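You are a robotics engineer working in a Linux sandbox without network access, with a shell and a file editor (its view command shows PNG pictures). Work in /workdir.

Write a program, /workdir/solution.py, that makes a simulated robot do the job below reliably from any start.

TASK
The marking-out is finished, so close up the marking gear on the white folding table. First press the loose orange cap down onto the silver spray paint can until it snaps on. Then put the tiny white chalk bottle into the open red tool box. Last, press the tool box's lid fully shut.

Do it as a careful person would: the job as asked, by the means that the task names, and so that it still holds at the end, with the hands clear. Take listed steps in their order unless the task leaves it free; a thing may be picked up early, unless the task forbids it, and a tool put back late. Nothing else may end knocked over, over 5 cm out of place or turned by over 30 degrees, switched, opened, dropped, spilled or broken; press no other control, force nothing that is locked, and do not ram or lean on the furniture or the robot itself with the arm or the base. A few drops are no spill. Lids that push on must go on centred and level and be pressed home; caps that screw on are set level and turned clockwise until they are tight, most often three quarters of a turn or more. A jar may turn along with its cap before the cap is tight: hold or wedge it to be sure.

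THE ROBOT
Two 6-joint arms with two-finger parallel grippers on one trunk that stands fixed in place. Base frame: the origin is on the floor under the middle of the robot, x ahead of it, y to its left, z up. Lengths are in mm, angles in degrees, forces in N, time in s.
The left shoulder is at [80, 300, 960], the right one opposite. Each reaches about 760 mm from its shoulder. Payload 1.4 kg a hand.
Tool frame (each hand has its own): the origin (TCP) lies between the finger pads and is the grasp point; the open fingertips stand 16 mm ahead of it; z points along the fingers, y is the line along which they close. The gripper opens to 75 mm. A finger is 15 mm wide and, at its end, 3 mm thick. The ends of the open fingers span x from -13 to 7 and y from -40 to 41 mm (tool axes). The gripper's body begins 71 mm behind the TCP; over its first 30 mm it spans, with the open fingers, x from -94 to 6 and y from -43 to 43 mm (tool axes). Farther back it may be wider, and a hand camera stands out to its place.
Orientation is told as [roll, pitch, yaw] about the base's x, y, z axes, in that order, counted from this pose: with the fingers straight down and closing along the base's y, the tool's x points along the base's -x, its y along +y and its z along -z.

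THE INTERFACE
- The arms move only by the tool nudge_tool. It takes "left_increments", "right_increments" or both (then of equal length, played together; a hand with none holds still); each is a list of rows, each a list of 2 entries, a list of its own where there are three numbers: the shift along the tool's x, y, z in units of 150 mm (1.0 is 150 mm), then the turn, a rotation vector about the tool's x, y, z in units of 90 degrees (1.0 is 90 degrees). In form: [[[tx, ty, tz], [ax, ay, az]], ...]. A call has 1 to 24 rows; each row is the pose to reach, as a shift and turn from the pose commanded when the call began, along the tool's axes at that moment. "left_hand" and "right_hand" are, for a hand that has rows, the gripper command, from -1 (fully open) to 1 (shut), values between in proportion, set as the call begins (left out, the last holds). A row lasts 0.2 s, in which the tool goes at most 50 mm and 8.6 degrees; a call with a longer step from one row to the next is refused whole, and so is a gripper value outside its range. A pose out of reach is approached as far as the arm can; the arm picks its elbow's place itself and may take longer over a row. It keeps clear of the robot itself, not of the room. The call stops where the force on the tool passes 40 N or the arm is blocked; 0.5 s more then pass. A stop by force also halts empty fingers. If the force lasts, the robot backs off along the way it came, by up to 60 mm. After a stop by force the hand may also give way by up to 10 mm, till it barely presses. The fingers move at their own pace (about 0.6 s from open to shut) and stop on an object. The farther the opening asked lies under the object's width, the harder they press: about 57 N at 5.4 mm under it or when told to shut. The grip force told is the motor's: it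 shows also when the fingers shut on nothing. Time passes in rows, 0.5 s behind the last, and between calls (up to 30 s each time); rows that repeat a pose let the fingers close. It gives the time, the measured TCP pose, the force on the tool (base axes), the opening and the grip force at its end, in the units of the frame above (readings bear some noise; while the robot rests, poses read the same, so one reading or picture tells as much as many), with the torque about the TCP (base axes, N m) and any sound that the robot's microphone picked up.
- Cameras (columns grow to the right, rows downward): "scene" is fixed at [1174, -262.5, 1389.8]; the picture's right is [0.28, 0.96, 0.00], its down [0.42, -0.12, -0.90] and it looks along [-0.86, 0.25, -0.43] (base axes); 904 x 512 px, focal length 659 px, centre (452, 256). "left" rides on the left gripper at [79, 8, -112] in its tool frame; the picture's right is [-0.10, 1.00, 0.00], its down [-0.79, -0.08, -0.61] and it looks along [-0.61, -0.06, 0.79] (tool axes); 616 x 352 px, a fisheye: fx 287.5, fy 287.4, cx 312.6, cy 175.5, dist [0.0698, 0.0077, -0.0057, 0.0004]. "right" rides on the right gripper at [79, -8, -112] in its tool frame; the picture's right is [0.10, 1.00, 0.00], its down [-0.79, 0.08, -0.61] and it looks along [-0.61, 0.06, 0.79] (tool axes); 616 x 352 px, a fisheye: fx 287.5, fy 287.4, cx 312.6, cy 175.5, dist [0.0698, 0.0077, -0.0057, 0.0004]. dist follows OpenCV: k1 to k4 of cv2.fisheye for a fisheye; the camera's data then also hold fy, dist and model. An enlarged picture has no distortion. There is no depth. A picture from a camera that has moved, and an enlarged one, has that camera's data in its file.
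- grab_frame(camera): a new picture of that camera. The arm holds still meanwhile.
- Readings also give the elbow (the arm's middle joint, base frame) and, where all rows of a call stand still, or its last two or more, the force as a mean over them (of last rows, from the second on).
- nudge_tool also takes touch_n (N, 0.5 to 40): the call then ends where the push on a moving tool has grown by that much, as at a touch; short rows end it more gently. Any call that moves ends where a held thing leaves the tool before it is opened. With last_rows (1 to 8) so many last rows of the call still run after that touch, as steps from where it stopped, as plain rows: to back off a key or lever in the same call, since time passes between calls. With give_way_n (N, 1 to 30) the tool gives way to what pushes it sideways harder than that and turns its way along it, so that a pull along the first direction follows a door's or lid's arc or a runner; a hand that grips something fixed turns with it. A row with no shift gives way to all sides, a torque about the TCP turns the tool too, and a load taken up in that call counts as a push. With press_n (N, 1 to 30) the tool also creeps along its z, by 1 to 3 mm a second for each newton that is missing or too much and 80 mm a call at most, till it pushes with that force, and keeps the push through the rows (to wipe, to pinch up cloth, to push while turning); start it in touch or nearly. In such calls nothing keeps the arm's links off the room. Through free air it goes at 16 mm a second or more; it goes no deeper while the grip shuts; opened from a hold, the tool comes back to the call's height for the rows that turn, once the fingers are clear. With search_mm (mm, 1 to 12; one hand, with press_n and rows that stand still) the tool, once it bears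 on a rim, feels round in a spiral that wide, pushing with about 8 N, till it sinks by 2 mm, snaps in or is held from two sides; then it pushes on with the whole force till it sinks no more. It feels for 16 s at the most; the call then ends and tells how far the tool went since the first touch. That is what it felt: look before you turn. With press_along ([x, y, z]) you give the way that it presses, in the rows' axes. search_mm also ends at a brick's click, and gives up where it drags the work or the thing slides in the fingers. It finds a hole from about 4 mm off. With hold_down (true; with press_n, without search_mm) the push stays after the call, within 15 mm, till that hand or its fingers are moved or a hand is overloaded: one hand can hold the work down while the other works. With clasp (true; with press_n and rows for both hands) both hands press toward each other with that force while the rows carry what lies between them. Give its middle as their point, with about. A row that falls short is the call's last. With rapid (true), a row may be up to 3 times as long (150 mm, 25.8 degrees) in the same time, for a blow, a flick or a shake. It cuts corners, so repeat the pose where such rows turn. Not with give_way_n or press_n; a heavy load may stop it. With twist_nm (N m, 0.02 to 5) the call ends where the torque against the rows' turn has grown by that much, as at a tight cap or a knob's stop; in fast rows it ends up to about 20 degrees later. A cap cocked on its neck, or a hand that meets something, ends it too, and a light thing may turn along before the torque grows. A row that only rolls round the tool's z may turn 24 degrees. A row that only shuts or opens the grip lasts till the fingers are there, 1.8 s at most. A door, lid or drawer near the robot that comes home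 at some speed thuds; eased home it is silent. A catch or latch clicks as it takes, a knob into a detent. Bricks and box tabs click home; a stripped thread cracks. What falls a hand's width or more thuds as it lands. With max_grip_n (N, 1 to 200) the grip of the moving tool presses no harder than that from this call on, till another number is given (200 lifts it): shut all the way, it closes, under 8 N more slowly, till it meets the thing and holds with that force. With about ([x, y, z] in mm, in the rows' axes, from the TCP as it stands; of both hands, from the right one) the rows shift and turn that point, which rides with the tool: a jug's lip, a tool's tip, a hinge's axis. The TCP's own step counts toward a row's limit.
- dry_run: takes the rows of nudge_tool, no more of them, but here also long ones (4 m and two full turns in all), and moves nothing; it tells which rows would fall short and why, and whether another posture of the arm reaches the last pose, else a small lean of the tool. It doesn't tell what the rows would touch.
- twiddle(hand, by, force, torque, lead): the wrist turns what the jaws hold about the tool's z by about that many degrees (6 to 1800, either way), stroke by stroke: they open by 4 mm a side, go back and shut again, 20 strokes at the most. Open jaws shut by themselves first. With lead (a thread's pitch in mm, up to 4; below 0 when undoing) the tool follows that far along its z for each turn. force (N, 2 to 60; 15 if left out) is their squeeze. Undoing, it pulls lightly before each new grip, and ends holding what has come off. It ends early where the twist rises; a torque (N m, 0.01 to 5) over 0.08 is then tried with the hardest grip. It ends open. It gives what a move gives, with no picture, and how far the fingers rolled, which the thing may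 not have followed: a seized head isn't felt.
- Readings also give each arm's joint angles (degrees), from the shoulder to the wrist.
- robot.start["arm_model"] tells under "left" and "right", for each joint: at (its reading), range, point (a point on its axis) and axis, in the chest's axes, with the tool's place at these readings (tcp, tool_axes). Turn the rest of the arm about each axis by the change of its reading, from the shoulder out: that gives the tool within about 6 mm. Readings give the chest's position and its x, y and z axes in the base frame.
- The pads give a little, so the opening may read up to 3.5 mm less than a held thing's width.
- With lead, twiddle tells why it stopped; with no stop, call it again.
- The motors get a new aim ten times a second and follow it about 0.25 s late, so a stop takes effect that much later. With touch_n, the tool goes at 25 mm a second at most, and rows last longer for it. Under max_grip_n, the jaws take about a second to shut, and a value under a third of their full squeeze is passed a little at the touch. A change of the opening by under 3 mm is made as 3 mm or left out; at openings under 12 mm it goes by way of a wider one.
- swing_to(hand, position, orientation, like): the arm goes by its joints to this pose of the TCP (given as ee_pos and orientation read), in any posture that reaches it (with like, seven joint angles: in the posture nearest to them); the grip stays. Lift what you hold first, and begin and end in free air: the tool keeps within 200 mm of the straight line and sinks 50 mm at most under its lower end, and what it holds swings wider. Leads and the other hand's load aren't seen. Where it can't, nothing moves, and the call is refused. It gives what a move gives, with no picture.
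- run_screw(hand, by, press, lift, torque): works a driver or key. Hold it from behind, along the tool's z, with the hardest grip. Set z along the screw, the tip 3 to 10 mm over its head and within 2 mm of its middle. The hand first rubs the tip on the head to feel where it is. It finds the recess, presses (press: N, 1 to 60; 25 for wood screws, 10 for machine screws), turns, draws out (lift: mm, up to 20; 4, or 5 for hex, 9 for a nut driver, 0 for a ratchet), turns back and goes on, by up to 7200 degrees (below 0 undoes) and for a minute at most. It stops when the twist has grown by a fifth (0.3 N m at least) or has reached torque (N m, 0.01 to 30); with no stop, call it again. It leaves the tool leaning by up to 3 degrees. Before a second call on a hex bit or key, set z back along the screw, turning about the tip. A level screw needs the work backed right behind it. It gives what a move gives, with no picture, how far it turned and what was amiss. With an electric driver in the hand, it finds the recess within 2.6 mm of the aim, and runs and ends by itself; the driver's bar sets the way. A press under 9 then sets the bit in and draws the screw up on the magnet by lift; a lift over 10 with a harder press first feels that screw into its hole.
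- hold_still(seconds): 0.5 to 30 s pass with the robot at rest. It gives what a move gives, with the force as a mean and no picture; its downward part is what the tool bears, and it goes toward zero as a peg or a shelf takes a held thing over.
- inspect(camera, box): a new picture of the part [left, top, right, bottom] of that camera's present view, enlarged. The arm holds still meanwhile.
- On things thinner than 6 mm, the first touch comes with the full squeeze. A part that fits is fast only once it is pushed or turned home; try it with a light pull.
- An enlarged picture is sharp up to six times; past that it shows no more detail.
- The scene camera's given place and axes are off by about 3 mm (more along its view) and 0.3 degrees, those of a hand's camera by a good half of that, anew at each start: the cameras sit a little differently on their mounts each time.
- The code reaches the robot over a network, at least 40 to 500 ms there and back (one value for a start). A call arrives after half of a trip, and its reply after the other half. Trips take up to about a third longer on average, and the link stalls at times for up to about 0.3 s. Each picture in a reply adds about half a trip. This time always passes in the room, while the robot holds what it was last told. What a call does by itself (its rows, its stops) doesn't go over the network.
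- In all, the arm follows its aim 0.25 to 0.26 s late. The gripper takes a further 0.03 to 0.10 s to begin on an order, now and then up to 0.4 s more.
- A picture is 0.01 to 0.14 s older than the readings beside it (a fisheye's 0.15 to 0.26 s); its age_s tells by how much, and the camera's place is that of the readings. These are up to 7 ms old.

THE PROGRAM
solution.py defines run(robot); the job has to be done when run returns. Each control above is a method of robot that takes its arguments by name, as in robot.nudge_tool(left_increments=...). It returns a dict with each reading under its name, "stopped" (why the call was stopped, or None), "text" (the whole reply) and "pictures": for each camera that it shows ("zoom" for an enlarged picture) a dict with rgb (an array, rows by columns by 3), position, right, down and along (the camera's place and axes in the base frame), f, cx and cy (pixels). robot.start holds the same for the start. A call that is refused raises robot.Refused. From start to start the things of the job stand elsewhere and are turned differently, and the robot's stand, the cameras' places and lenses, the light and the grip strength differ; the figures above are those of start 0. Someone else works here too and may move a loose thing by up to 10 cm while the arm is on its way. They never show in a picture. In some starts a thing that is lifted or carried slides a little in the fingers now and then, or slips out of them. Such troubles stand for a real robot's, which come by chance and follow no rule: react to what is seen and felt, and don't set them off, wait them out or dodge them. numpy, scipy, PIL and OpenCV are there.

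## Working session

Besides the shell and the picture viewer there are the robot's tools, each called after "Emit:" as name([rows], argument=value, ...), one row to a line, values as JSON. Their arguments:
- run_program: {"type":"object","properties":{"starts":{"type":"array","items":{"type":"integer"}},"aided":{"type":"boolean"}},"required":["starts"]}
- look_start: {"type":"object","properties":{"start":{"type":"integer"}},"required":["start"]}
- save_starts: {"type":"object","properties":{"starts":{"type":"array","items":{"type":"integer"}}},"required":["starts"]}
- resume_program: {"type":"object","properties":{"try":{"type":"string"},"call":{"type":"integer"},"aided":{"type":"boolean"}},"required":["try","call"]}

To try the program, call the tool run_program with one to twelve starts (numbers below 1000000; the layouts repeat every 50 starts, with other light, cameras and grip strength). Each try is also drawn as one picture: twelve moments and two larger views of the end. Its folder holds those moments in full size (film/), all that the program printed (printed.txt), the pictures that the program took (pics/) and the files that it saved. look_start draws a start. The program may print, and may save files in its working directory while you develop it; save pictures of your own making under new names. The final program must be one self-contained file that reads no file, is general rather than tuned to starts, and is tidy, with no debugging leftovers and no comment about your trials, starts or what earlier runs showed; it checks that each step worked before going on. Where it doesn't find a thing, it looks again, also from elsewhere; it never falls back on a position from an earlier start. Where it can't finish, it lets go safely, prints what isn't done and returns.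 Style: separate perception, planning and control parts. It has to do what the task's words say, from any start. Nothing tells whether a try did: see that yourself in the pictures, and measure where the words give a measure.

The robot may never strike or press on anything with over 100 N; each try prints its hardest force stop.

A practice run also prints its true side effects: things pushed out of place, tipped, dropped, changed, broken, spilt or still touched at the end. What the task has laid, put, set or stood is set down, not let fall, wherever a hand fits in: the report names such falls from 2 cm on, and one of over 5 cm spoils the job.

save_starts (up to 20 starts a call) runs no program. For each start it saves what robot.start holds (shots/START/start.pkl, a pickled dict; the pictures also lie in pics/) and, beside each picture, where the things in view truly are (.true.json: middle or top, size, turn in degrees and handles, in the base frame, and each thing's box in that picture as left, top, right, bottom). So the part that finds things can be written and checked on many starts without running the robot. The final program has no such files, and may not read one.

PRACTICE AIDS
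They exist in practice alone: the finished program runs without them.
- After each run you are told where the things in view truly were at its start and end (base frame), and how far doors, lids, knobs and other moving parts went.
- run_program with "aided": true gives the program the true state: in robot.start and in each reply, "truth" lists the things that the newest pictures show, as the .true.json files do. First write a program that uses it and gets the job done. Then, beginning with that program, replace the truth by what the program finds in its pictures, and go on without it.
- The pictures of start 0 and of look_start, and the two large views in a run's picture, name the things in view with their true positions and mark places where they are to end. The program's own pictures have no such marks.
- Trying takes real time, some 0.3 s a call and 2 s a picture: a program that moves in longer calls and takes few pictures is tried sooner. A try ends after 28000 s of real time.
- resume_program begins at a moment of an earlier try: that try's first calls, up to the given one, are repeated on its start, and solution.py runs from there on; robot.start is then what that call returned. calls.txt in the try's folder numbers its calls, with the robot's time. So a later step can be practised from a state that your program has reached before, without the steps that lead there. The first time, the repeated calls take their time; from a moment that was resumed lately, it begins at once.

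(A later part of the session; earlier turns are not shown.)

```bash
cd /workdir; cat src/40_planning.py
```

```text
# =============================================================================================
# Planning
# =============================================================================================

TRAVEL_GAP = 22.0
LIFT = 25.0
CAP_HOVER = 54.0
CLUTTER_HEIGHT = 280.0
LINE_OF_SIGHT = unit(np.array([-79.0, 0, 112]))  # from a hand's camera to its fingertips, in the tool frame
JOINT_STIFFNESS = np.array([80.0, 80, 80, 10, 10, 10])  # N m per radian
TABLE = Solid.block((100, 1500), (-1500, 1500), (TABLE_Z - 300, TABLE_Z))
TRUNK = [Solid.block((-60, 160), (-460, 460), (780, 859)), Solid.block((-75, -20), (-28, 28), (849, 1700)),
         *(Solid(np.vstack([circle(52, 849, 12), circle(52, 1005, 12)]) + [80, y, 0]) for y in (-300, 300))]

# How to take a thing: where along its axis, how far short of that axis, the opening and the force.
Grip = collections.namedtuple("Grip", "height shallow opening force")
# How to work the lid: poses while it is gripped, then, opened to release, poses that lower it and leave.
LidPlan = collections.namedtuple("LidPlan", "opening force gripped release loose")


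class Arm:
    """Kinematics of one arm, for many postures at once."""

    def __init__(self, model, chest):
        self.moving = [i for i, axis in enumerate(model["axis"]) if np.any(axis)]
        self.home = np.array(model["at"])[self.moving]
        self.points = carry(chest, np.array(model["point"])[self.moving])
        self.axes = unit(np.array(model["axis"])[self.moving] @ chest[:3, :3].T)
        self.tool = chest @ frame(model["tcp"], Rotation.from_matrix(np.array(model["tool_axes"]).T).as_matrix())
        self.limits = np.array(model["range"])[self.moving] + [7, -7]
        self.limits[2, 0] = 24  # the elbow stays short of its stretched-out singularity
        self.limits[4] += [10, -10]

    def motions(self, postures):
        """How each link has moved from the home posture: an array of postures by links by 4 x 4."""
        postures = np.atleast_2d(postures)
        motion, motions = np.eye(4), []
        for joint, (point, axis) in enumerate(zip(self.points, self.axes)):
            step = np.tile(np.eye(4), (len(postures), 1, 1))
            step[:, :3, :3] = rotation(np.outer(postures[:, joint] - self.home[joint], axis))
            step[:, :3, 3] = point - step[:, :3, :3] @ point
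            motion = motion @ step
            motions.append(motion)
        return np.stack(motions, axis=1)

    def poses(self, postures):
        return self.motions(postures)[:, -1] @ self.tool

    def rates(self, motions, places):
        """For each posture and joint, the shift of a place on the hand and its turn, per radian."""
        axes = np.einsum("njab,jb->nja", motions[..., :3, :3], self.axes)
        points = np.einsum("njab,jb->nja", motions[..., :3, :3], self.points) + motions[..., :3, 3]
        return np.concatenate([np.cross(axes, places[:, None] - points), axes], axis=2)

    def give(self, posture, place, force):
        """The degrees by which the soft joints yield while the hand pushes with a force at a place."""
        levers = self.rates(self.motions(posture), np.atleast_2d(place))[0, :, :3] / 1000
        return np.degrees(levers @ force / JOINT_STIFFNESS)

    def solve(self, poses, seed=None):
        """Postures for tool poses, and which of the poses they reach."""
        poses = np.reshape(poses, (-1, 4, 4))
        postures = np.zeros((len(poses), 6)) + ([0, 10, 100, 40, 90, 0] if seed is None else seed)
        if seed is None:
            turn = bearing((poses[:, :3, 3] - self.points[0]).T) - bearing(self.points[3] - self.points[0])
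            postures[:, 0] = self.home[0] + turn * self.axes[0, 2]
        for _ in range(25):
            motions = self.motions(postures)
            now = motions[:, -1] @ self.tool
            miss = np.c_[poses[:, :3, 3] - now[:, :3, 3],
                         3 * rotation_vector(poses[:, :3, :3] @ now[:, :3, :3].transpose(0, 2, 1))]
            if np.abs(miss).max() < 0.05:
                break
            rates = self.rates(motions, now[:, :3, 3]) * np.repeat([np.pi / 180, 3], 3)
            step = np.linalg.solve(rates @ rates.transpose(0, 2, 1) + 0.02 * np.eye(6), rates @ miss[..., None])[..., 0]
            step *= np.minimum(1, 25 / (np.abs(step).max(axis=1, keepdims=True) + 1e-9))
            postures = np.clip(postures + step, *self.limits.T)
        return postures, np.abs(miss).max(axis=1) < 0.5

    def slack(self, postures):
        """Degrees left before the nearest joint limit."""
        return np.minimum(postures - self.limits[:, 0], self.limits[:, 1] - postures).min(axis=-1)

    def limbs(self):
        """Balls (x, y, z, radius) that fill the links before the hand, at the home posture, by link."""
        shoulder, elbow, wrist = self.points[1:4]
        knee = elbow + 58 * unit(np.cross(wrist - elbow, self.axes[2])) + 14 * unit(wrist - elbow)
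        return {1: np.c_[np.linspace(shoulder, elbow, 7)[4:], np.full(3, 44.0)],
                2: np.c_[np.linspace(knee, wrist, 10), [46, 40, 37, 35, 35, 35, 35, 36, 40, 44]]}


def hand_balls(opening):
    """Balls (x, y, z, radius) that fill the hand, in the tool frame."""
    balls = []
    for side in (-1, 1):
        for z, rear, radius in ((13, -6, 2.5), (6, -11, 3), (-2, -18, 4), (-11, -27, 5.5), (-22, -36, 7),
                                (-35, -48, 9), (-49, -62, 11), (-61, -84, 12)):
            balls += [(x, side * (opening / 2 + radius), z, radius)
                      for x in np.linspace(rear, 7 - radius, 2 + int(-rear / (radius + 5)))]
    balls += [(x, y, -80, 20) for x in (-76, -44, -12) for y in (-27, 0, 27)]
    balls += [(-44, 0, z, 32) for z in (-115, -140, -165, -190, -212)]
    balls += [(-84, 0, -104, 15), (-95, 0, -168, 36), (-116, 0, -168, 36), (-110, 0, -185, 25)]
    balls += [(x, 0, -113, 9) for x in (-5, 10, 25, 40, 55)] + [(82, y, -115, 18) for y in (-8, 8)]
    return np.array(balls, float)


def load_balls(thing, grasp):
    """Balls round the skin of a held thing, in the tool frame."""
    radius = 8.0
    rings = [circle(thing.radius - radius, z, 12) for z in np.linspace(radius, thing.height - radius, 4)]
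    return np.c_[carry(grasp, np.vstack(rings)), np.full(48, radius)]


def clutter(box):
    """Places beside and behind the box that the cameras have not checked: the arms keep out of them."""
    x, y = box.state[:2]
    height = (TABLE_Z, TABLE_Z + CLUTTER_HEIGHT)
    return [Solid.block((x - 280, 1500), (-1500, y - BOX_HALF_WIDTH - 85), height),
            Solid.block((x - 50, 1500), (y + BOX_HALF_WIDTH + 170, 1500), height),
            Solid.block((x + BOX_HALF_DEPTH + 30, 1500), (-1500, 1500), (TABLE_Z, TABLE_Z + BOX_HEIGHT))]


def unsurveyed(box):
    """Where the can may stand as long as it has not been found."""
    return Solid.block((165, box.state[0] - BOX_HALF_DEPTH - 10), (-400, 450), (TABLE_Z, TABLE_Z + CAN_HEIGHT))


def arm_balls(hand, posture):
    """The larger balls of an arm at a posture, in the base frame."""
    space = Space(hand.arm, hand.error, hand_balls(hand.opening), [])
    return np.c_[space.centres(posture)[0], space.radii][space.radii >= 9]


class Space:
    """The room that one arm, with its load, has among placed solids and the other arm's balls."""

    def __init__(self, arm, error, hand, solids, balls=None):
        self.arm, self.error, self.others = arm, error, balls
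        self.parts = {**arm.limbs(), 5: np.c_[carry(arm.tool @ error, hand[:, :3]), hand[:, 3]]}
        self.radii = np.concatenate([part[:, 3] for part in self.parts.values()])
        self.planes = [(solid.planes @ inverse(pose)).astype(np.float32) for pose, solid in solids]
        self.random = np.random.default_rng(0)

    def poses(self, postures):
        return self.arm.poses(postures) @ self.error

    def solve(self, poses, seed=None):
        return self.arm.solve(np.asarray(poses) @ inverse(self.error), seed)

    def centres(self, postures):
        motions = self.arm.motions(postures)
        return np.concatenate([part[:, :3] @ motions[:, link, :3, :3].transpose(0, 2, 1) + motions[:, link, None, :3, 3]
                               for link, part in self.parts.items()], axis=1)

    def gaps(self, postures):
        """For each posture the least distance to anything."""
        centres = self.centres(postures)
        return np.concatenate([self.least_gaps(centres[first:first + 40]) for first in range(0, len(centres), 40)])

    def least_gaps(self, centres):
        flat = np.ascontiguousarray(centres.reshape(-1, 3).T, np.float32)
        nearest = np.full(flat.shape[1], 200.0, np.float32)
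        for planes in self.planes:
            nearest = np.minimum(nearest, (planes[:, :3] @ flat + planes[:, 3:]).max(axis=0))
        if self.others is not None:
            places = self.others[:, :3].astype(np.float32)
            squares = (places ** 2).sum(axis=1)[:, None] - 2 * places @ flat + (flat ** 2).sum(axis=0)
            nearest = np.minimum(nearest, (np.sqrt(np.abs(squares)) - self.others[:, 3:] - 15).min(axis=0))
        return (nearest.reshape(len(centres), -1) - self.radii).min(axis=1)

    def line(self, one, other, spacing=8.0):
        """Postures from one to the other, so close together that no ball moves farther than the spacing."""
        centres = self.centres(np.linspace(one, other, 4))
        length = np.linalg.norm(np.diff(centres, axis=0), axis=2).max(axis=1).sum()
        return np.linspace(one, other, 2 + int(length / spacing))

    def route(self, start, goal, gap=TRAVEL_GAP, rounds=2500):
        """Corner postures of a free way, or None. Near a tight start or goal less room is asked for."""
        ends = self.centres([start, goal])
        end_gaps = self.gaps([start, goal]) - 1.5

        def free_part(one, other):
            postures = self.line(one, other)
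            away = np.linalg.norm(self.centres(postures)[:, None, ::4] - ends[:, ::4], axis=3).mean(axis=2)
            blocked = self.gaps(postures) < np.minimum((end_gaps + 0.15 * away).min(axis=1), gap)
            return postures[:blocked.argmax()] if blocked.any() else postures

        def joins(one, other):
            part = free_part(one, other)
            return len(part) > 0 and np.allclose(part[-1], other)

        def grow(tree, target):
            way = min(tree, key=lambda w: np.linalg.norm((w[-1] - target) * [2, 2, 1.5, 1, 0.7, 0.5]))
            part = free_part(way[-1], target)
            if len(part) < 3:
                return None
            tree.append(way + [part[-1]])
            return tree[-1]

        if joins(start, goal):
            return [start, goal]
        trees = [[start]], [[goal]]
        for attempt in range(rounds):
            near, far = trees[attempt % 2], trees[1 - attempt % 2]
            pose = self.poses(near[self.random.integers(len(near))][-1])[0]
            size = self.random.choice([0.3, 1.0])
            pose = frame(pose[:3, 3] + size * self.random.normal([-10, 0, 70], 70),
                         rotation(size * self.random.normal(0, 15, 3)) @ pose[:3, :3])
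            out = grow(near, self.solve(pose, start + (goal - start) * (attempt % 2))[0][0])
            back = out and grow(far, out[-1])
            if back and np.allclose(back[-1], out[-1]):
                way = out + back[-2::-1]
                return self.straightened(way[::-1] if attempt % 2 else way, joins)
        return None

    @staticmethod
    def straightened(way, joins):
        """Drop the corners that are not needed and pull the others in."""
        for share in (1, 0.5, 1, 0.3):
            i = 1
            while i < len(way) - 1:
                inner = way[i] + share * ((way[i - 1] + way[i + 1]) / 2 - way[i])
                if joins(way[i - 1], inner) and joins(inner, way[i + 1]):
                    way[i:i + 1] = [] if share == 1 else [inner]
                    i -= share == 1
                i += 1
        return way


def backed(pose, distance):
    return pose @ frame([0, 0, -distance])


def raised(pose, height):
    return shifted(pose, height * UP)


class Planner:
    """Chooses poses and ways for one hand. Plans assume that the other arm is parked; ways take it as it is."""

    def __init__(self, scene, hand, other):
        self.scene, self.hand, self.other = scene, hand, other
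        self.side = np.sign(hand.arm.points[0, 1])

    def parking(self, side=None):
        side = side or self.side
        return aimed([260, side * 325, 1065], -side * 15, 32)

    def space(self, things=None, opening=None, present=False, wary=True):
        """The room among the things. The present room has the other arm as it is and the hand's load."""
        scene, other = self.scene, self.other
        fixed = [TABLE, *TRUNK]
        if wary:
            fixed += clutter(scene.box) + ([unsurveyed(scene.box)] if scene.can in scene.lost else [])
        solids = [(np.eye(4), solid) for solid in fixed]
        solids += [part for thing in (self.others() if things is None else things) for part in thing.obstacles()]
        posture = other.posture if present else other.arm.solve(self.parking(-self.side))[0]
        balls = hand_balls(self.hand.opening if opening is None else opening)
        if present and self.hand.grasp is not None:
            balls = np.vstack([balls, load_balls(scene.held, self.hand.grasp)])
        return Space(self.hand.arm, self.hand.error, balls, solids, arm_balls(other, posture))

    def others(self, *things):
        """The obstacles besides the given things. A lost box still counts where it was."""
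        return [thing for thing in dict.fromkeys([self.scene.box, *self.scene.standing()]) if thing not in things]

    def rated(self, spaces, tracks, least_gap=3.0):
        """The merit of each track of poses, each pose in its own space; -inf where it cannot be gone.

        Room and slack in the joints count for it, and nearness to a pose that has given trouble against it.
        """
        tracks = np.asarray(tracks)
        gaps, slacks = np.full(len(tracks), 25.0), np.full(len(tracks), 16.0)
        alive, postures = np.arange(len(tracks)), None
        for index, space in enumerate(spaces):
            if len(alive):
                postures, reached = space.solve(tracks[alive, index], postures)
                gaps[alive] = np.minimum(gaps[alive], space.gaps(postures))
                slacks[alive] = np.minimum(slacks[alive], space.arm.slack(postures))
                going = reached & (gaps[alive] >= least_gap)
                alive, postures = alive[going], postures[going]
        merits = np.full(len(tracks), -np.inf)
        merits[alive] = gaps[alive] + 0.5 * slacks[alive]
        for pose in self.hand.shunned:
            unlike = (((tracks - pose)[..., :3, :] / [0.5, 0.5, 0.5, 60]) ** 2).sum(axis=(2, 3))
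            merits -= 12 * np.exp(-unlike.min(axis=1))
        return merits

    def way(self, goal):
        """Tool poses along a free way to the goal, or None."""
        space, start = self.space(present=True), self.hand.posture
        postures, reached = space.solve(goal)
        for gap in (TRAVEL_GAP, TRAVEL_GAP / 2) if reached[0] else ():
            corners = space.route(start, postures[0], gap)
            if corners:
                return space.poses(np.vstack([space.line(a, b, 20)[1:] for a, b in zip(corners, corners[1:])]))
        return None

    def rise(self):
        """A pose above all that stands on the table, reached in a straight line; None if the box is in the way."""
        start = self.hand.pose
        space = self.space(present=True, wary=False)
        height = max(TABLE_Z + CAN_HEIGHT + 65 - start[2, 3], 0)
        across = np.cross(start[:3, 3] - self.hand.arm.points[0], UP)
        ends = [raised(frame(start[:3, 3], rotation(lean * unit(across)) @ start[:3, :3]), height)
                for lean in range(0, 50, 10)]
        tracks = [[between(start, end, share) for share in np.linspace(0.2, 1, 5)] for end in ends]
        merits = self.rated([space] * 5, tracks, min(space.gaps(self.hand.posture)[0] - 2, 15)) - 2 * np.arange(len(ends))
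        return ends[merits.argmax()] if np.isfinite(merits.max()) else None

    def lookout(self, points, weights):
        """The pose from which the hand's camera sees most of the weighted points, and how well it sees each."""
        places = lattice((200, 480, 5), (self.side * 140, self.side * 320, 3), (1010, 1110, 3))
        poses = np.array([aimed(place, -self.side * turn, lean)
                          for place in places for turn in (0, 25, 50) for lean in (5, 20, 35)])
        space = self.space(present=True)
        postures, reached = space.solve(poses)
        poses = poses[reached & (space.gaps(postures) > 35)]
        screens = [part for thing in self.scene.standing() for part in thing.obstacles()]
        camera, tool = self.hand.first_view, self.hand.first_pose
        sights = []
        for pose in poses:
            eye = carry(pose @ inverse(tool), camera.assumed[:3, 3])
            clear = sample(camera.clear, camera.pixels(carry(tool @ inverse(pose), points))[None], cv2.BORDER_CONSTANT)
            nearness = np.minimum(1, 380 / np.linalg.norm(points - eye, axis=1))
            sights.append(clear[0] * nearness * ~behind(eye, points, screens, 0))
        if not sights:
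            return None, 0 * weights
        best = np.argmax(np.array(sights) @ weights)
        return poses[best], sights[best]

    def grasps(self, pose, grip, lean):
        """Tool poses all round the axis of a thing at a pose, leaning against that axis; none come from below."""
        first = bearing(pose[:3, 2]) if abs(pose[2, 2]) < 0.9 else 0.0
        poses = np.array([pose @ aimed([0, 0, grip.height], first + spin, lean) for spin in range(0, 360, 15)])
        return backed(poses[(poses[:, 2, 2] < 0.1) & (np.abs(poses[:, 2, 1]) < 0.2)], grip.shallow)

    def awkwardness(self, poses):
        """What poses lose for an unsuitable lean, for pointing across the arm, and for a steep view of the work."""
        outward = unit((poses[:, :3, 3] - self.hand.arm.points[0]) * [1, 1, 0])
        lean = np.degrees(np.arccos(np.clip(-poses[:, 2, 2], -1, 1)))
        sight = np.degrees(np.arccos(np.clip(-poses[:, 2, :3] @ LINE_OF_SIGHT, -1, 1)))
        return (0.12 * np.abs(lean - 25) + 4 * np.abs((poses[:, :3, 1] * outward).sum(axis=1))
                + 0.25 * np.maximum(50 - sight, 0))

    def pick(self, thing, grip, lean):
        """The merit and pose of the best grasp with this lean."""
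        poses = self.grasps(thing.pose, grip, lean)
        if not len(poses):
            return -np.inf, None
        tracks = np.stack([poses, backed(poses, 35), backed(poses, 70), raised(poses, LIFT)], axis=1)
        merits = self.rated([self.space(self.others(thing), grip.opening)] * 4, tracks) - self.awkwardness(poses)
        return merits.max(), poses[merits.argmax()]

    def place(self, thing, grip, lean, goals, hover, grasp=None):
        """The merit, tool pose and goal of the best way to lower a thing onto one of the goals and let go.

        With a measured grasp the poses are those that bring the thing, as it is held, to the goal.
        """
        options = [(pose, goal) for goal in goals for pose in self.grasps(goal, grip, lean)]
        if not options:
            return -np.inf, None, None
        poses = np.array([pose if grasp is None else holding(pose, grasp, goal) for pose, goal in options])
        tracks = np.stack([poses, raised(poses, hover / 2), raised(poses, hover), backed(poses, 60)], axis=1)
        merits = self.rated([self.space(self.others(thing), grip.opening)] * 4, tracks) - self.awkwardness(poses)
        return merits.max(), poses[merits.argmax()], options[merits.argmax()][1]

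    def transfer(self, thing, grip, goals, hover):
        """The merit, lean and grasp pose of the best way to take a thing to one of the goals."""
        picks = [(*self.pick(thing, grip, lean), lean) for lean in range(-170, 181, 10)]
        best = -np.inf, None, None
        for merit, pose, lean in sorted(picks, key=lambda pick: -pick[0]):
            if merit > best[0]:
                merit = min(merit, self.place(thing, grip, lean, goals, hover)[0])
                best = (merit, lean, pose) if merit > best[0] else best
        return best

    def box_at(self, angle):
        return ToolBox(*self.scene.box.state[:3], angle)

    def lid_spaces(self, angles, opening):
        """Spaces for a hand that works the lid: without the lid, and at the last angle without the box."""
        box = self.box_at(0)
        box.hulls = [(link, solid) for link, solid in box.hulls if link == 0]
        others = self.others(self.scene.box)
        with_body, without = self.space([*others, box], opening), self.space(others, opening)
        return [with_body if angle > 20 else without for angle in angles]

    def pinch_lid(self):
        """Pinch a side wall of the lid, draw it past its balance, and lower it as it leans on the inner finger."""
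        heading = self.scene.box.state[2]
        held, leaning = (LID_OPEN, 93, 81, 69, 58), (50, 38, 26, 15, 6)
        lids = {angle: self.box_at(angle).links()[1] for angle in held + leaning}
        options = list(itertools.product((-1, 1), (-8, 0, 8), (65, 75, 85), (88, 95), (-20, 0, 20), (55, 65, 75)))
        tracks = []
        for side, turn, first, middle, last_turn, last in options:
            wall = side * (BOX_HALF_WIDTH - 3)
            track = [aimed(carry(lids[angle], [50 - LID_LENGTH, wall, 0]), heading + turn,
                           np.interp(angle, (held[-1], LID_OPEN), (middle, first))) for angle in held]
            for angle in leaning:
                share = np.interp(angle, (leaning[-1], held[-1]), (1, 0))
                from_tip = np.interp(angle, (6, 40, 58), (13, 31, 38))
                lip = carry(lids[angle], [-LID_LENGTH, wall, 0])
                track.append(aimed(lip, heading + turn + share * (last_turn - turn), middle + share * (last - middle))
                             @ frame([8 + 0.84 * from_tip, 0, from_tip - 16]))
            tracks.append([backed(track[0], 60), *track, shifted(track[-1], rotation([0, 0, heading]) @ [-38, 0, 0])])
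        merits = self.rated(self.lid_spaces([LID_OPEN, *held, *leaning, 0], 40), tracks, 6.0)
        merits -= [0.2 * abs(turn) + 0.1 * (first - middle + abs(last_turn) - 2 * last) + 12
                   for _, turn, first, middle, last_turn, last in options]
        track = tracks[merits.argmax()]
        return merits.max(), LidPlan(40, 2.5, track[1:1 + len(held)], 25, track[1 + len(held):])

    def take_handle(self):
        """Take the lid by its handle and lead it down."""
        heading = self.scene.box.state[2] + 180
        angles = (LID_OPEN, 92, 79, 66, 53, 40, 27, 15, 4)
        lids = [self.box_at(angle).links()[1] for angle in angles]
        options = list(itertools.product((-40, 0, 40), (-90, 90), (-20, 0, 20), (70, 80, 90, 100), (15, 25, 35, 45)))
        tracks = []
        for along, roll, slant, first, last in options:
            leans = np.interp(angles, (0, 50, LID_OPEN), (last, max(50, last + 10), first))
            track = [backed(aimed(carry(lid, HANDLE + [0, along, 0]), heading, lean, roll)
                            @ frame(axes=rotation([0, slant, 0])), 8) for lid, lean in zip(lids, leans)]
            tracks.append([backed(track[0], 50), *track, backed(track[-1], 40)])
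        merits = self.rated(self.lid_spaces([LID_OPEN, *angles, 0], 45), tracks, 6.0)
        merits -= [0.15 * abs(slant) + 0.2 * (LID_OPEN - first + last) for _, _, slant, first, last in options]
        track = tracks[merits.argmax()]
        return merits.max(), LidPlan(45, 8.0, track[1:-1], 45, track[-1:])

    def press(self, points, under):
        """The merit and pose for bearing with shut fingertips on one of the points, the first ones preferred."""
        outward = bearing(np.mean(points, axis=0) - self.hand.arm.points[0])
        options = list(itertools.product(range(len(points)), (-40, 0, 40), (15, 25, 35, 45, 55)))
        poses = np.array([aimed(points[i], outward + turn, lean) @ frame([-6, 0, -16]) for i, turn, lean in options])
        spaces = [self.space(self.others(*under), 0), self.space(opening=0)]
        merits = self.rated(spaces, np.stack([poses, raised(poses, 35)], axis=1), 8.0)
        merits -= self.awkwardness(poses) + [0.5 * i for i, _, _ in options]
        return merits.max(), poses[merits.argmax()]


def grip_for(thing):
    if isinstance(thing, Bottle):
        return Grip(36, 9, 55, 15) if thing.on_its_side else Grip(42, 0, 55, 15)
    return Grip(38, 0, FULL_OPENING, 40) if isinstance(thing, Cap) else Grip(135, 0, FULL_OPENING, 40)


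def seat(can):
    """The pose of the cap when it is home on the can."""
    return raised(can.pose, CAN_SHOULDER)


def box_spots(box, thing):
    """Poses on the box's floor, well clear of the walls, for a thing in its present attitude."""
    middles = carry(box.pose, lattice((-50, 50, 3), (-130, 130, 5), (BOX_FLOOR, BOX_FLOOR, 1)))
    poses = [one.pose for one in thing.lying()[::2]] if thing.on_its_side else [type(thing)(0, 0).pose]
    return [shifted(pose, middle - TABLE_Z * UP - pose[:3, 2] * [1, 1, 0] * thing.height / 2)
            for middle in middles for pose in poses]


def room_for(thing, pose, things):
    """The least distance from a thing at a pose to the given things."""
    balls = load_balls(thing, pose)
    return min(((carry(inverse(place), balls[:, :3]) @ solid.planes[:, :3].T + solid.planes[:, 3]).max(axis=1)
                - balls[:, 3]).min() for other in things for place, solid in other.obstacles())


def capping_room(scene, can):
    """The room that the cap has on its way down onto the can."""
    return min(room_for(scene.cap, raised(seat(can), height), [scene.box]) for height in (0, CAP_HOVER))


def can_spots(scene):
    """Poses for the can a short way off that leave more room for capping, the roomiest first."""
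    cans = [Can(*(scene.can.foot + shift)[:2]) for shift in circle(38, 0, 16)]
    others = [thing for thing in scene.standing() if thing is not scene.can]
    cans = [can for can in cans if room_for(can, can.pose, others) > 10]
    return [can.pose for can in sorted(cans, key=lambda can: -capping_room(scene, can))[:3]]


def cap_spots(scene, near, lying):
    """Free poses for the cap near a place on the table: upright, or on its side."""
    poses = [one.pose for one in Cap.lying()] if lying else [Cap(0, 0).pose]
    others = [thing for thing in scene.standing() if thing is not scene.cap]
    places = sorted(np.vstack([[0, 0, 0], circle(45, 0, 8)]) + near * [1, 1, 0],
                    key=lambda place: -min(room_for(scene.cap, Cap(*place[:2]).pose, others), 60))
    return [shifted(pose, place - pose[:3, 2] * [1, 1, 0] * CAP_HEIGHT / 2) for place in places[:2] for pose in poses]


def search_points(scene):
    """Places where a small thing may be, each weighted by how much it matters to see it."""
    low, high = scene.zone()
    points = lattice((low[0], high[0], 11), (low[1], high[1], 14), (TABLE_Z + 35, TABLE_Z + 35, 1))
    before_box = points[:, 0] < scene.box.state[0] - BOX_HALF_DEPTH
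    return points, np.where(before_box, 1.0, 0.25) * np.exp(-0.5 * ((points[:, 1] - scene.box.state[1] - 60) / 220) ** 2)


def lid_spots(box):
    """Places on the shut lid to press on, far from the hinge first."""
    lid = ToolBox(*box.state[:3], 0).links()[1]
    return carry(lid, [(x, y, LID_DEPTH) for x in (-180, -140) for y in (-60, 60, -130, 130) if x < -150 or abs(y) > 99]
                 + [(-100, y, LID_DEPTH) for y in (-140, 140)])


def holding(pose, grasp, goal):
    """The tool pose nearest to the given one that has a thing, held with this grasp, on the goal's foot and axis."""
    axis, wanted = (pose @ grasp)[:3, 2], goal[:3, 2]
    swing = np.cross(axis, wanted)
    axes = rotation(unit(swing) * np.degrees(np.arctan2(np.linalg.norm(swing), axis @ wanted))) @ pose[:3, :3]
    return frame(goal[:3, 3] - axes @ grasp[:3, 3], axes)
```

```bash
cd /workdir; cat src/50_control.py src/60_job.py
```

```text
# =============================================================================================
# Control
# =============================================================================================

class Trouble(Exception):
    """A step did not go as planned."""


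class Link:
    """The robot, with its latest readings and the sounds heard since they were last cleared."""

    def __init__(self, robot):
        self.robot, self.readings, self.sounds = robot, robot.start, ""

    def call(self, name, **arguments):
        try:
            reply = getattr(self.robot, name)(**arguments)
        except self.robot.Refused as refusal:
            raise Trouble(f"{name} was refused: {refusal}") from None
        if "left_ee_pos" in reply:
            self.readings = reply
        self.sounds += str(reply.get("heard") or "")
        return reply


class Hand:
    """One arm. Its poses are true ones: the readings corrected by what its camera has shown."""

    STILL = [[0, 0, 0], [0, 0, 0]]
    MOST_ROWS = 24

    def __init__(self, link, side):
        start = link.robot.start
        self.link, self.side = link, side
        self.arm = Arm(start["arm_model"][side], frame(start["chest position"], np.array(start["chest axes"]).T))
        self.error = np.eye(4)
        self.command = self.stated_pose
        self.doubt = (5.0, 3.0)
        self.grasp = self.grip = self.lean = None
        self.shunned = []
        self.first_pose = self.pose
        self.first_view = self.view(start["pictures"][side])

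    def reading(self, name):
        return self.link.readings[f"{self.side}_{name}"]

    @property
    def stated_pose(self):
        angles = Rotation.from_euler("xyz", self.reading("orientation"), degrees=True)
        return frame(self.reading("ee_pos"), angles.as_matrix() @ FINGERS_DOWN)

    @property
    def pose(self):
        return self.stated_pose @ self.error

    @property
    def posture(self):
        return np.array(self.reading("joint angles"))[self.arm.moving]

    @property
    def opening(self):
        return self.reading("grip_width")

    def trouble(self, what, pose=None):
        """A trouble to raise. Later plans keep away from the pose at which it came."""
        self.shunned.append(self.pose if pose is None else pose)
        return Trouble(f"the {self.side} hand {what}")

    def view(self, picture=None, balls=np.zeros((0, 4))):
        picture = picture or self.link.call("grab_frame", camera=self.side)["pictures"][self.side]
        return View(picture, self.doubt, self.pose @ inverse(self.stated_pose), self.pose[:3, 3],
                    [(self.pose, solid) for solid in gripper_solids(self.opening)], balls)

    def learn(self, view):
        """Take over the correction of a view that was made at the present pose."""
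        self.error = inverse(self.stated_pose) @ view.correction() @ self.pose
        self.doubt = (3.0, 1.5)

    def nudge(self, rows, **options):
        return self.link.call("nudge_tool", **{f"{self.side}_increments": rows}, **options)

    def steer(self, commands, step):
        """Lead the commanded pose through poses at step mm a row. Raises Trouble if the arm stops early."""
        way = [self.command, *commands]
        spans = np.array([apart(one, other) for one, other in zip(way, way[1:])])
        ends = np.r_[0, np.cumsum(np.maximum(spans[:, 0] / step, spans[:, 1] / min(7.0, step / 2)) + 1e-6)]
        count = int(np.ceil(ends[-1]))
        places = np.interp(np.arange(1, count + 1) * ends[-1] / count, ends, np.arange(len(way))) - 1e-9
        targets = np.array([between(way[int(p)], way[int(p) + 1], p % 1) for p in places])
        for first in range(0, count, self.MOST_ROWS):
            batch = targets[first:first + self.MOST_ROWS]
            rows = [[(s[:3, 3] / 150).tolist(), (rotation_vector(s[:3, :3]) / 90).tolist()]
                    for s in inverse(self.command) @ batch]
            reply = self.nudge(rows)
            stopped = reply["stopped"] or ("out of reach" if "out of reach" in reply["text"] else None)
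            self.command = self.stated_pose if stopped else batch[-1]
            if stopped:
                raise self.trouble(f"was stopped: {stopped}")

    def follow(self, poses, step=30.0):
        self.steer(np.asarray(poses) @ inverse(self.error), step)

    def settle(self, target, within=1.0, tries=4):
        """Work off what the joints' friction leaves between the hand and its target."""
        for _ in range(tries):
            across, upright = np.split(np.abs(target[:3, 3] - self.pose[:3, 3]), [2])
            if max(np.linalg.norm(across), upright[0] / 2, apart(self.pose, target)[1] / 1.5) < within:
                return
            if apart(self.command, self.stated_pose)[0] > 22:
                self.steer([self.stated_pose], 15.0)
                raise self.trouble("is held up by something")
            miss = inverse(self.stated_pose) @ target @ inverse(self.error)
            self.steer([self.command @ between(np.eye(4), miss, 0.8)], 15.0)

    def go(self, target, step=8.0):
        self.follow([target], step)
        self.settle(target)

    def bear(self, pose, place, force, step=12.0):
        """Command what makes the hand push with a force at a place while it stays at a pose."""
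        stated = pose @ inverse(self.error)
        posture = self.posture
        yielded = self.arm.poses([posture, posture + self.arm.give(posture, place, force)])
        self.steer([stated @ inverse(yielded[0]) @ yielded[1]], step)

    def press(self, pose, place, sound, least, most):
        """Push straight down at a place, harder step by step, with at least the least force and until the sound.

        The push ends early if the hand sinks with nothing under it. Returns whether the sound was heard.
        """
        aim = pose.copy()
        for force in np.arange(2.0, most + 1, 3.0):
            self.bear(aim, place, -force * UP)
            aim[:2, 3] += 0.7 * (pose[:2, 3] - self.pose[:2, 3])
            DBG("press", force, self.pose[:3, 3] - pose[:3, 3], self.link.sounds)
            if (sound in self.link.sounds and force >= least) or self.pose[2, 3] < pose[2, 3] - 9:
                break
        self.follow([raised(pose, self.pose[2, 3] - pose[2, 3])], 8.0)
        return sound in self.link.sounds

    def set_opening(self, opening, force=200):
        command = float(np.clip(1 - 2 * opening / FULL_OPENING, -1, 1))
        self.nudge([self.STILL], max_grip_n=force, **{f"{self.side}_hand": command})


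# =============================================================================================
# The job
# =============================================================================================

class Job:
    """The three steps. Each may be begun again after a trouble, from whatever state the things are in."""

    ATTEMPTS = 6

    def __init__(self, robot):
        self.link, self.scene = Link(robot), Scene()
        self.hands = [Hand(self.link, side) for side in ("left", "right")]
        self.planners = {hand: Planner(self.scene, hand, self.other(hand)) for hand in self.hands}
        self.handled = set()
        self.cap_home = None

    def other(self, hand):
        return self.hands[1 - self.hands.index(hand)]

    @property
    def carrier(self):
        return next((hand for hand in self.hands if hand.grasp is not None), None)

    # ---- Looking ----

    def hand_view(self, hand, picture=None):
        other = self.other(hand)
        return hand.view(picture, arm_balls(other, other.posture))

    def fixed_view(self, picture=None):
        """A view from the fixed camera, enlarged to the part of the table that matters."""
        balls = np.vstack([arm_balls(hand, hand.posture) for hand in self.hands])
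        if picture is None:
            box = working_window(View(self.link.robot.start["pictures"]["scene"], SCENE_DOUBT), self.scene)
            picture = self.link.call("inspect", camera="scene", box=box)["pictures"]["zoom"]
        return View(picture, SCENE_DOUBT, balls=balls)

    def all_views(self):
        hand = self.carrier
        if hand is not None:
            self.check_hold(hand)
            self.scene.held.put(hand.pose @ hand.grasp)
        return [self.fixed_view(), *(self.hand_view(hand) for hand in self.hands)]

    def learn(self, views):
        """Correct the hands' poses, and the grasp of a held thing, from views that have been aligned."""
        scene, hand = self.scene, self.carrier
        if hand is not None:
            own = views[1 + self.hands.index(hand)]
            scene.held.put(own.correction() @ hand.pose @ hand.grasp)
            if scene.measure_held(own, views):
                hand.grasp = inverse(own.correction() @ hand.pose) @ scene.held.pose
        for hand, view in zip(self.hands, views[1:]):
            hand.learn(view)

    def observe(self, play):
        """Take views with all cameras and bring the scene up to date with them."""
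        views = self.all_views()
        if self.scene.box in self.handled:
            self.scene.measure_lid(views)
        self.scene.update(views, play)
        return views

    def look(self, *needed):
        """Correct all that is known, and make sure that the needed things are where they were."""
        scene, views = self.scene, self.observe(3.0)
        for thing in scene.lost.intersection([scene.box, scene.can, *needed]):
            raise Trouble(f"the {thing.name} is not where it was")
        self.learn(views)

    def survey(self, *needed):
        """Look over the table from ever new places until the needed things are found."""
        scene = self.scene
        needed = {scene.box, scene.can, *needed} - {scene.held}
        points, weights = search_points(scene)
        for _ in range(4):
            for hand in self.hands:
                self.rise(hand)
            for hand in self.hands:
                pose, sight = self.planners[hand].lookout(points, weights)
                if pose is not None:
                    self.travel(hand, pose)
                weights = weights * (1 - 0.85 * sight)
            views = self.observe(12.0)
            if scene.box in scene.lost:
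                scene.search_box(views)
            for thing in scene.things[1:]:
                if thing in scene.lost and scene.box not in scene.lost:
                    scene.search(thing, views, thing in self.handled and thing is not scene.can)
            self.learn(views)
            if not needed & scene.lost:
                return
        raise Trouble("not found: " + ", ".join(thing.name for thing in needed & scene.lost))

    def find_box(self):
        """Find the box before anything moves."""
        pictures = self.link.robot.start["pictures"]
        views = [self.fixed_view(pictures["scene"]), *(self.hand_view(hand, pictures[hand.side]) for hand in self.hands)]
        for _ in range(3):
            self.scene.search_box(views)
            if self.scene.box not in self.scene.lost:
                return
        raise Trouble("not found: tool box")

    # ---- Moving ----

    def travel(self, hand, goal):
        way = self.planners[hand].way(goal)
        if way is None:
            raise hand.trouble("has no free way", goal)
        hand.follow(way)
        hand.settle(goal, 2.0, 1)

    def rise(self, hand):
        pose = self.planners[hand].rise()
        if pose is not None and apart(pose, hand.pose)[0] > 10:
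            hand.follow([pose], 20.0)

    def park(self, hand):
        pose = self.planners[hand].parking()
        if apart(pose, hand.pose)[0] > 25:
            self.travel(hand, pose)

    def best_hand(self, plan):
        """The hand whose planner gives the plan of most merit, and the rest of that plan; None if neither can."""
        plans = [(plan(planner), hand) for hand, planner in self.planners.items()]
        (merit, *rest), hand = max(plans, key=lambda entry: entry[0][0])
        DBG("plan", hand.side, [round(float(p[0][0]), 1) for p in plans], rest)
        return (hand, *rest) if np.isfinite(merit) else None

    # ---- Handling ----

    def check_hold(self, hand):
        thing = self.scene.held
        if hand.opening < thing.radius:
            self.scene.held = hand.grasp = None
            self.scene.lost.add(thing)
            raise Trouble(f"the {thing.name} is not in the fingers")

    def pick_up(self, thing, goals, hover):
        """Take a thing in a way that lets it be lowered onto one of the goals. Returns whether there is one."""
        grip = grip_for(thing)
        plan = goals and self.best_hand(lambda planner: planner.transfer(thing, grip, goals, hover))
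        if not plan:
            return False
        hand, lean, pose = plan
        relative = inverse(thing.pose) @ pose
        self.park(self.other(hand))
        hand.set_opening(grip.opening)
        self.travel(hand, backed(pose, 70))
        for distance in (35, 0):
            self.look(thing)
            hand.go(backed(thing.pose @ relative, distance))
        self.handled.add(thing)
        self.scene.held_from = thing.pose
        hand.set_opening(0, grip.force)
        self.scene.held, hand.grasp, hand.grip, hand.lean = thing, inverse(hand.pose) @ thing.pose, grip, lean
        self.check_hold(hand)
        hand.follow([raised(hand.pose, LIFT)], 8.0)
        self.look()
        return True

    def bring(self, support, goals, hover):
        """Bring the held thing to just above one of the goals, which go with the support if it is seen to be off.

        Returns the tool pose that has it on the goal, or None if the hand cannot get it there as it is held.
        """
        hand = self.carrier
        merit, pose, goal = self.planners[hand].place(self.scene.held, hand.grip, hand.lean, goals, hover, hand.grasp)
        if not np.isfinite(merit):
            return None
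        relative = inverse(support.pose) @ goal
        self.park(self.other(hand))
        self.travel(hand, raised(pose, hover))
        self.look(support)
        return self.lower(hand, pose, support, relative, hover)

    def lower(self, hand, pose, support, relative, hover):
        """Come down from the hover height with the held thing true over its place on the support."""
        for height in (hover / 2, 6.0):
            pose = holding(pose, hand.grasp, support.pose @ relative)
            hand.go(raised(pose, height), 6.0)
            self.look(support)
        return holding(pose, hand.grasp, support.pose @ relative)

    def release(self, hand):
        """Open the fingers and draw them back from a thing that rests on something."""
        self.check_hold(hand)
        self.scene.held.put(hand.pose @ hand.grasp)
        self.scene.held = hand.grasp = None
        hand.set_opening(hand.grip.opening)
        hand.follow([backed(hand.pose, 60)], 10.0)

    def set_down(self, goals):
        """Set the held thing down on one of the goals, on the table or in the box."""
        hand, thing = self.carrier, self.scene.held
        pose = self.bring(self.scene.box, goals, LIFT)
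        if pose is None:
            raise Trouble(f"there is no way to set the {thing.name} down")
        hand.follow([raised(pose, -3.0)], 3.0)
        resting = pose @ hand.grasp
        self.release(hand)
        thing.put(resting)
        self.look(thing)

    def press_on(self, thing, points, sound, least):
        """Press with the shut fingertips on one of the points of a thing. Returns whether the sound was heard."""
        plan = self.best_hand(lambda planner: planner.press(points, [thing]))
        if plan is None:
            raise Trouble(f"there is no way to press on the {thing.name}")
        hand, pose = plan
        relative = inverse(thing.pose) @ pose
        self.park(self.other(hand))
        hand.set_opening(0, 20)
        self.travel(hand, raised(pose, 35))
        self.look(thing)
        pose = thing.pose @ relative
        hand.go(raised(pose, 6))
        heard = hand.press(pose, carry(pose, [6, 0, 16]), sound, least, 32)
        hand.follow([raised(pose, 35)], 10.0)
        return heard

    # ---- The steps ----

    def fetch_cap(self):
        """Take the cap so that it can go on the can. If need be, first stand it up or make room round the can."""
        scene = self.scene
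        if capping_room(scene, scene.can) > 8 and self.pick_up(scene.cap, [seat(scene.can)], CAP_HOVER):
            return
        if scene.cap.axis[2] > 0.7:
            choices = [(scene.can, can_spots(scene))]
        else:
            choices = [(scene.cap, cap_spots(scene, self.cap_home, lying)) for lying in (False, True)]
        for thing, goals in choices:
            if self.pick_up(thing, goals, LIFT):
                self.set_down(goals)
                raise Trouble(f"the {thing.name} had to be set down elsewhere first")
        raise Trouble("there is no way to bring the cap onto the can")

    def cap_can(self):
        scene = self.scene
        cap, can = scene.cap, scene.can
        if self.cap_home is None:
            self.cap_home = cap.foot
        if scene.held is not cap and cap.foot[2] > TABLE_Z + CAN_SHOULDER / 2:
            self.press_on(cap, [cap.foot + CAP_HEIGHT * UP], "snap", 0)
        else:
            if scene.held is not cap:
                self.fetch_cap()
            hand, pose = self.carrier, self.bring(can, [seat(can)], CAP_HOVER)
            if pose is None:
                self.set_down(cap_spots(scene, self.cap_home, False))
                raise Trouble("the cap had to be gripped anew")
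            self.link.sounds = ""
            for _ in range(3):
                hand.settle(raised(pose, 5.0), 0.7, 10)
                if hand.press(pose, pose[:3, 3], "snap", 0, 26):
                    break
                hand.go(raised(pose, CAP_HOVER / 2))
                self.look(can)
                pose = self.lower(hand, pose, can, inverse(can.pose) @ seat(can), CAP_HOVER)
            else:
                hand.go(pose)
            self.release(hand)
            cap.put(seat(can))
            self.look(cap)
        if "snap" not in self.link.sounds:
            raise Trouble("the cap did not snap on")

    def stow_bottle(self):
        scene = self.scene
        box, bottle = scene.box, scene.bottle
        if scene.held is not bottle:
            if box.contains(bottle):
                return
            if not self.pick_up(bottle, box_spots(box, bottle), LIFT):
                raise Trouble("there is no way to bring the bottle into the box")
        self.set_down(box_spots(box, bottle))
        if not box.contains(bottle):
            raise Trouble("the bottle is not in the box")

    def lower_lid(self):
        box = self.scene.box
        plan = self.best_hand(Planner.pinch_lid) or self.best_hand(Planner.take_handle)
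        if plan is None:
            raise Trouble("there is no way to take hold of the lid")
        hand, plan = plan
        planned_for = box.pose
        self.park(self.other(hand))
        hand.set_opening(plan.opening)
        self.travel(hand, backed(plan.gripped[0], 50))
        self.look()
        moved = box.pose @ inverse(planned_for)
        self.handled.add(box)
        hand.go(moved @ plan.gripped[0])
        hand.set_opening(0, plan.force)
        if hand.opening < 2:
            hand.set_opening(plan.opening)
            hand.follow([backed(hand.pose, 50)], 10.0)
            raise Trouble("the fingers missed the lid")
        hand.follow(moved @ plan.gripped[1:], 6.0)
        hand.set_opening(plan.release)
        hand.follow(moved @ plan.loose, 6.0)
        box.angle = 0.0
        self.rise(hand)

    def shut_lid(self):
        scene = self.scene
        if scene.box.angle > 20:
            self.link.sounds = ""
            self.lower_lid()
            self.look()
            if scene.box.angle > 20:
                raise Trouble("the lid is still open")
        caught = self.press_on(scene.box, lid_spots(scene.box), "click", 14)
        self.look()
        if scene.box.angle > (4 if caught else 1.5):
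            raise Trouble("the lid is not fully shut")

    def persist(self, step, *needed):
        """Do a step; after a trouble look at everything again and go on from there."""
        for attempt in range(self.ATTEMPTS):
            try:
                if attempt or self.scene.lost.intersection(needed):
                    self.survey(*needed)
                return step()
            except Trouble as trouble:
                print(f"{step.__name__}: {trouble}")
                self.take_stock()
        raise Trouble("it went wrong too often")

    def take_stock(self):
        """After a trouble: note a thing that has left the fingers, and open hands that hold nothing."""
        for hand in self.hands:
            with contextlib.suppress(Trouble):
                if hand.grasp is not None:
                    self.check_hold(hand)
            if hand.grasp is None and hand.opening < 2:
                hand.set_opening(40)

    def clear_away(self):
        """Set down what is still held, and take both hands away from the things."""
        with contextlib.suppress(Trouble):
            if self.scene.held is not None:
                self.set_down([self.scene.held_from])
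        for hand in self.hands:
            with contextlib.suppress(Trouble):
                self.rise(hand)
                self.park(hand)


def run(robot):
    job = Job(robot)
    scene = job.scene
    steps = [("press the cap onto the can", job.cap_can, [scene.cap]),
             ("put the chalk bottle into the tool box", job.stow_bottle, [scene.bottle]),
             ("press the lid shut", job.shut_lid, [])]
    try:
        job.find_box()
        while steps:
            job.persist(steps[0][1], *steps[0][2])
            steps.pop(0)
    except Trouble as trouble:
        print(f"Stopped: {trouble}. Not done: {'; '.join(step[0] for step in steps)}.")
    job.clear_away()
```

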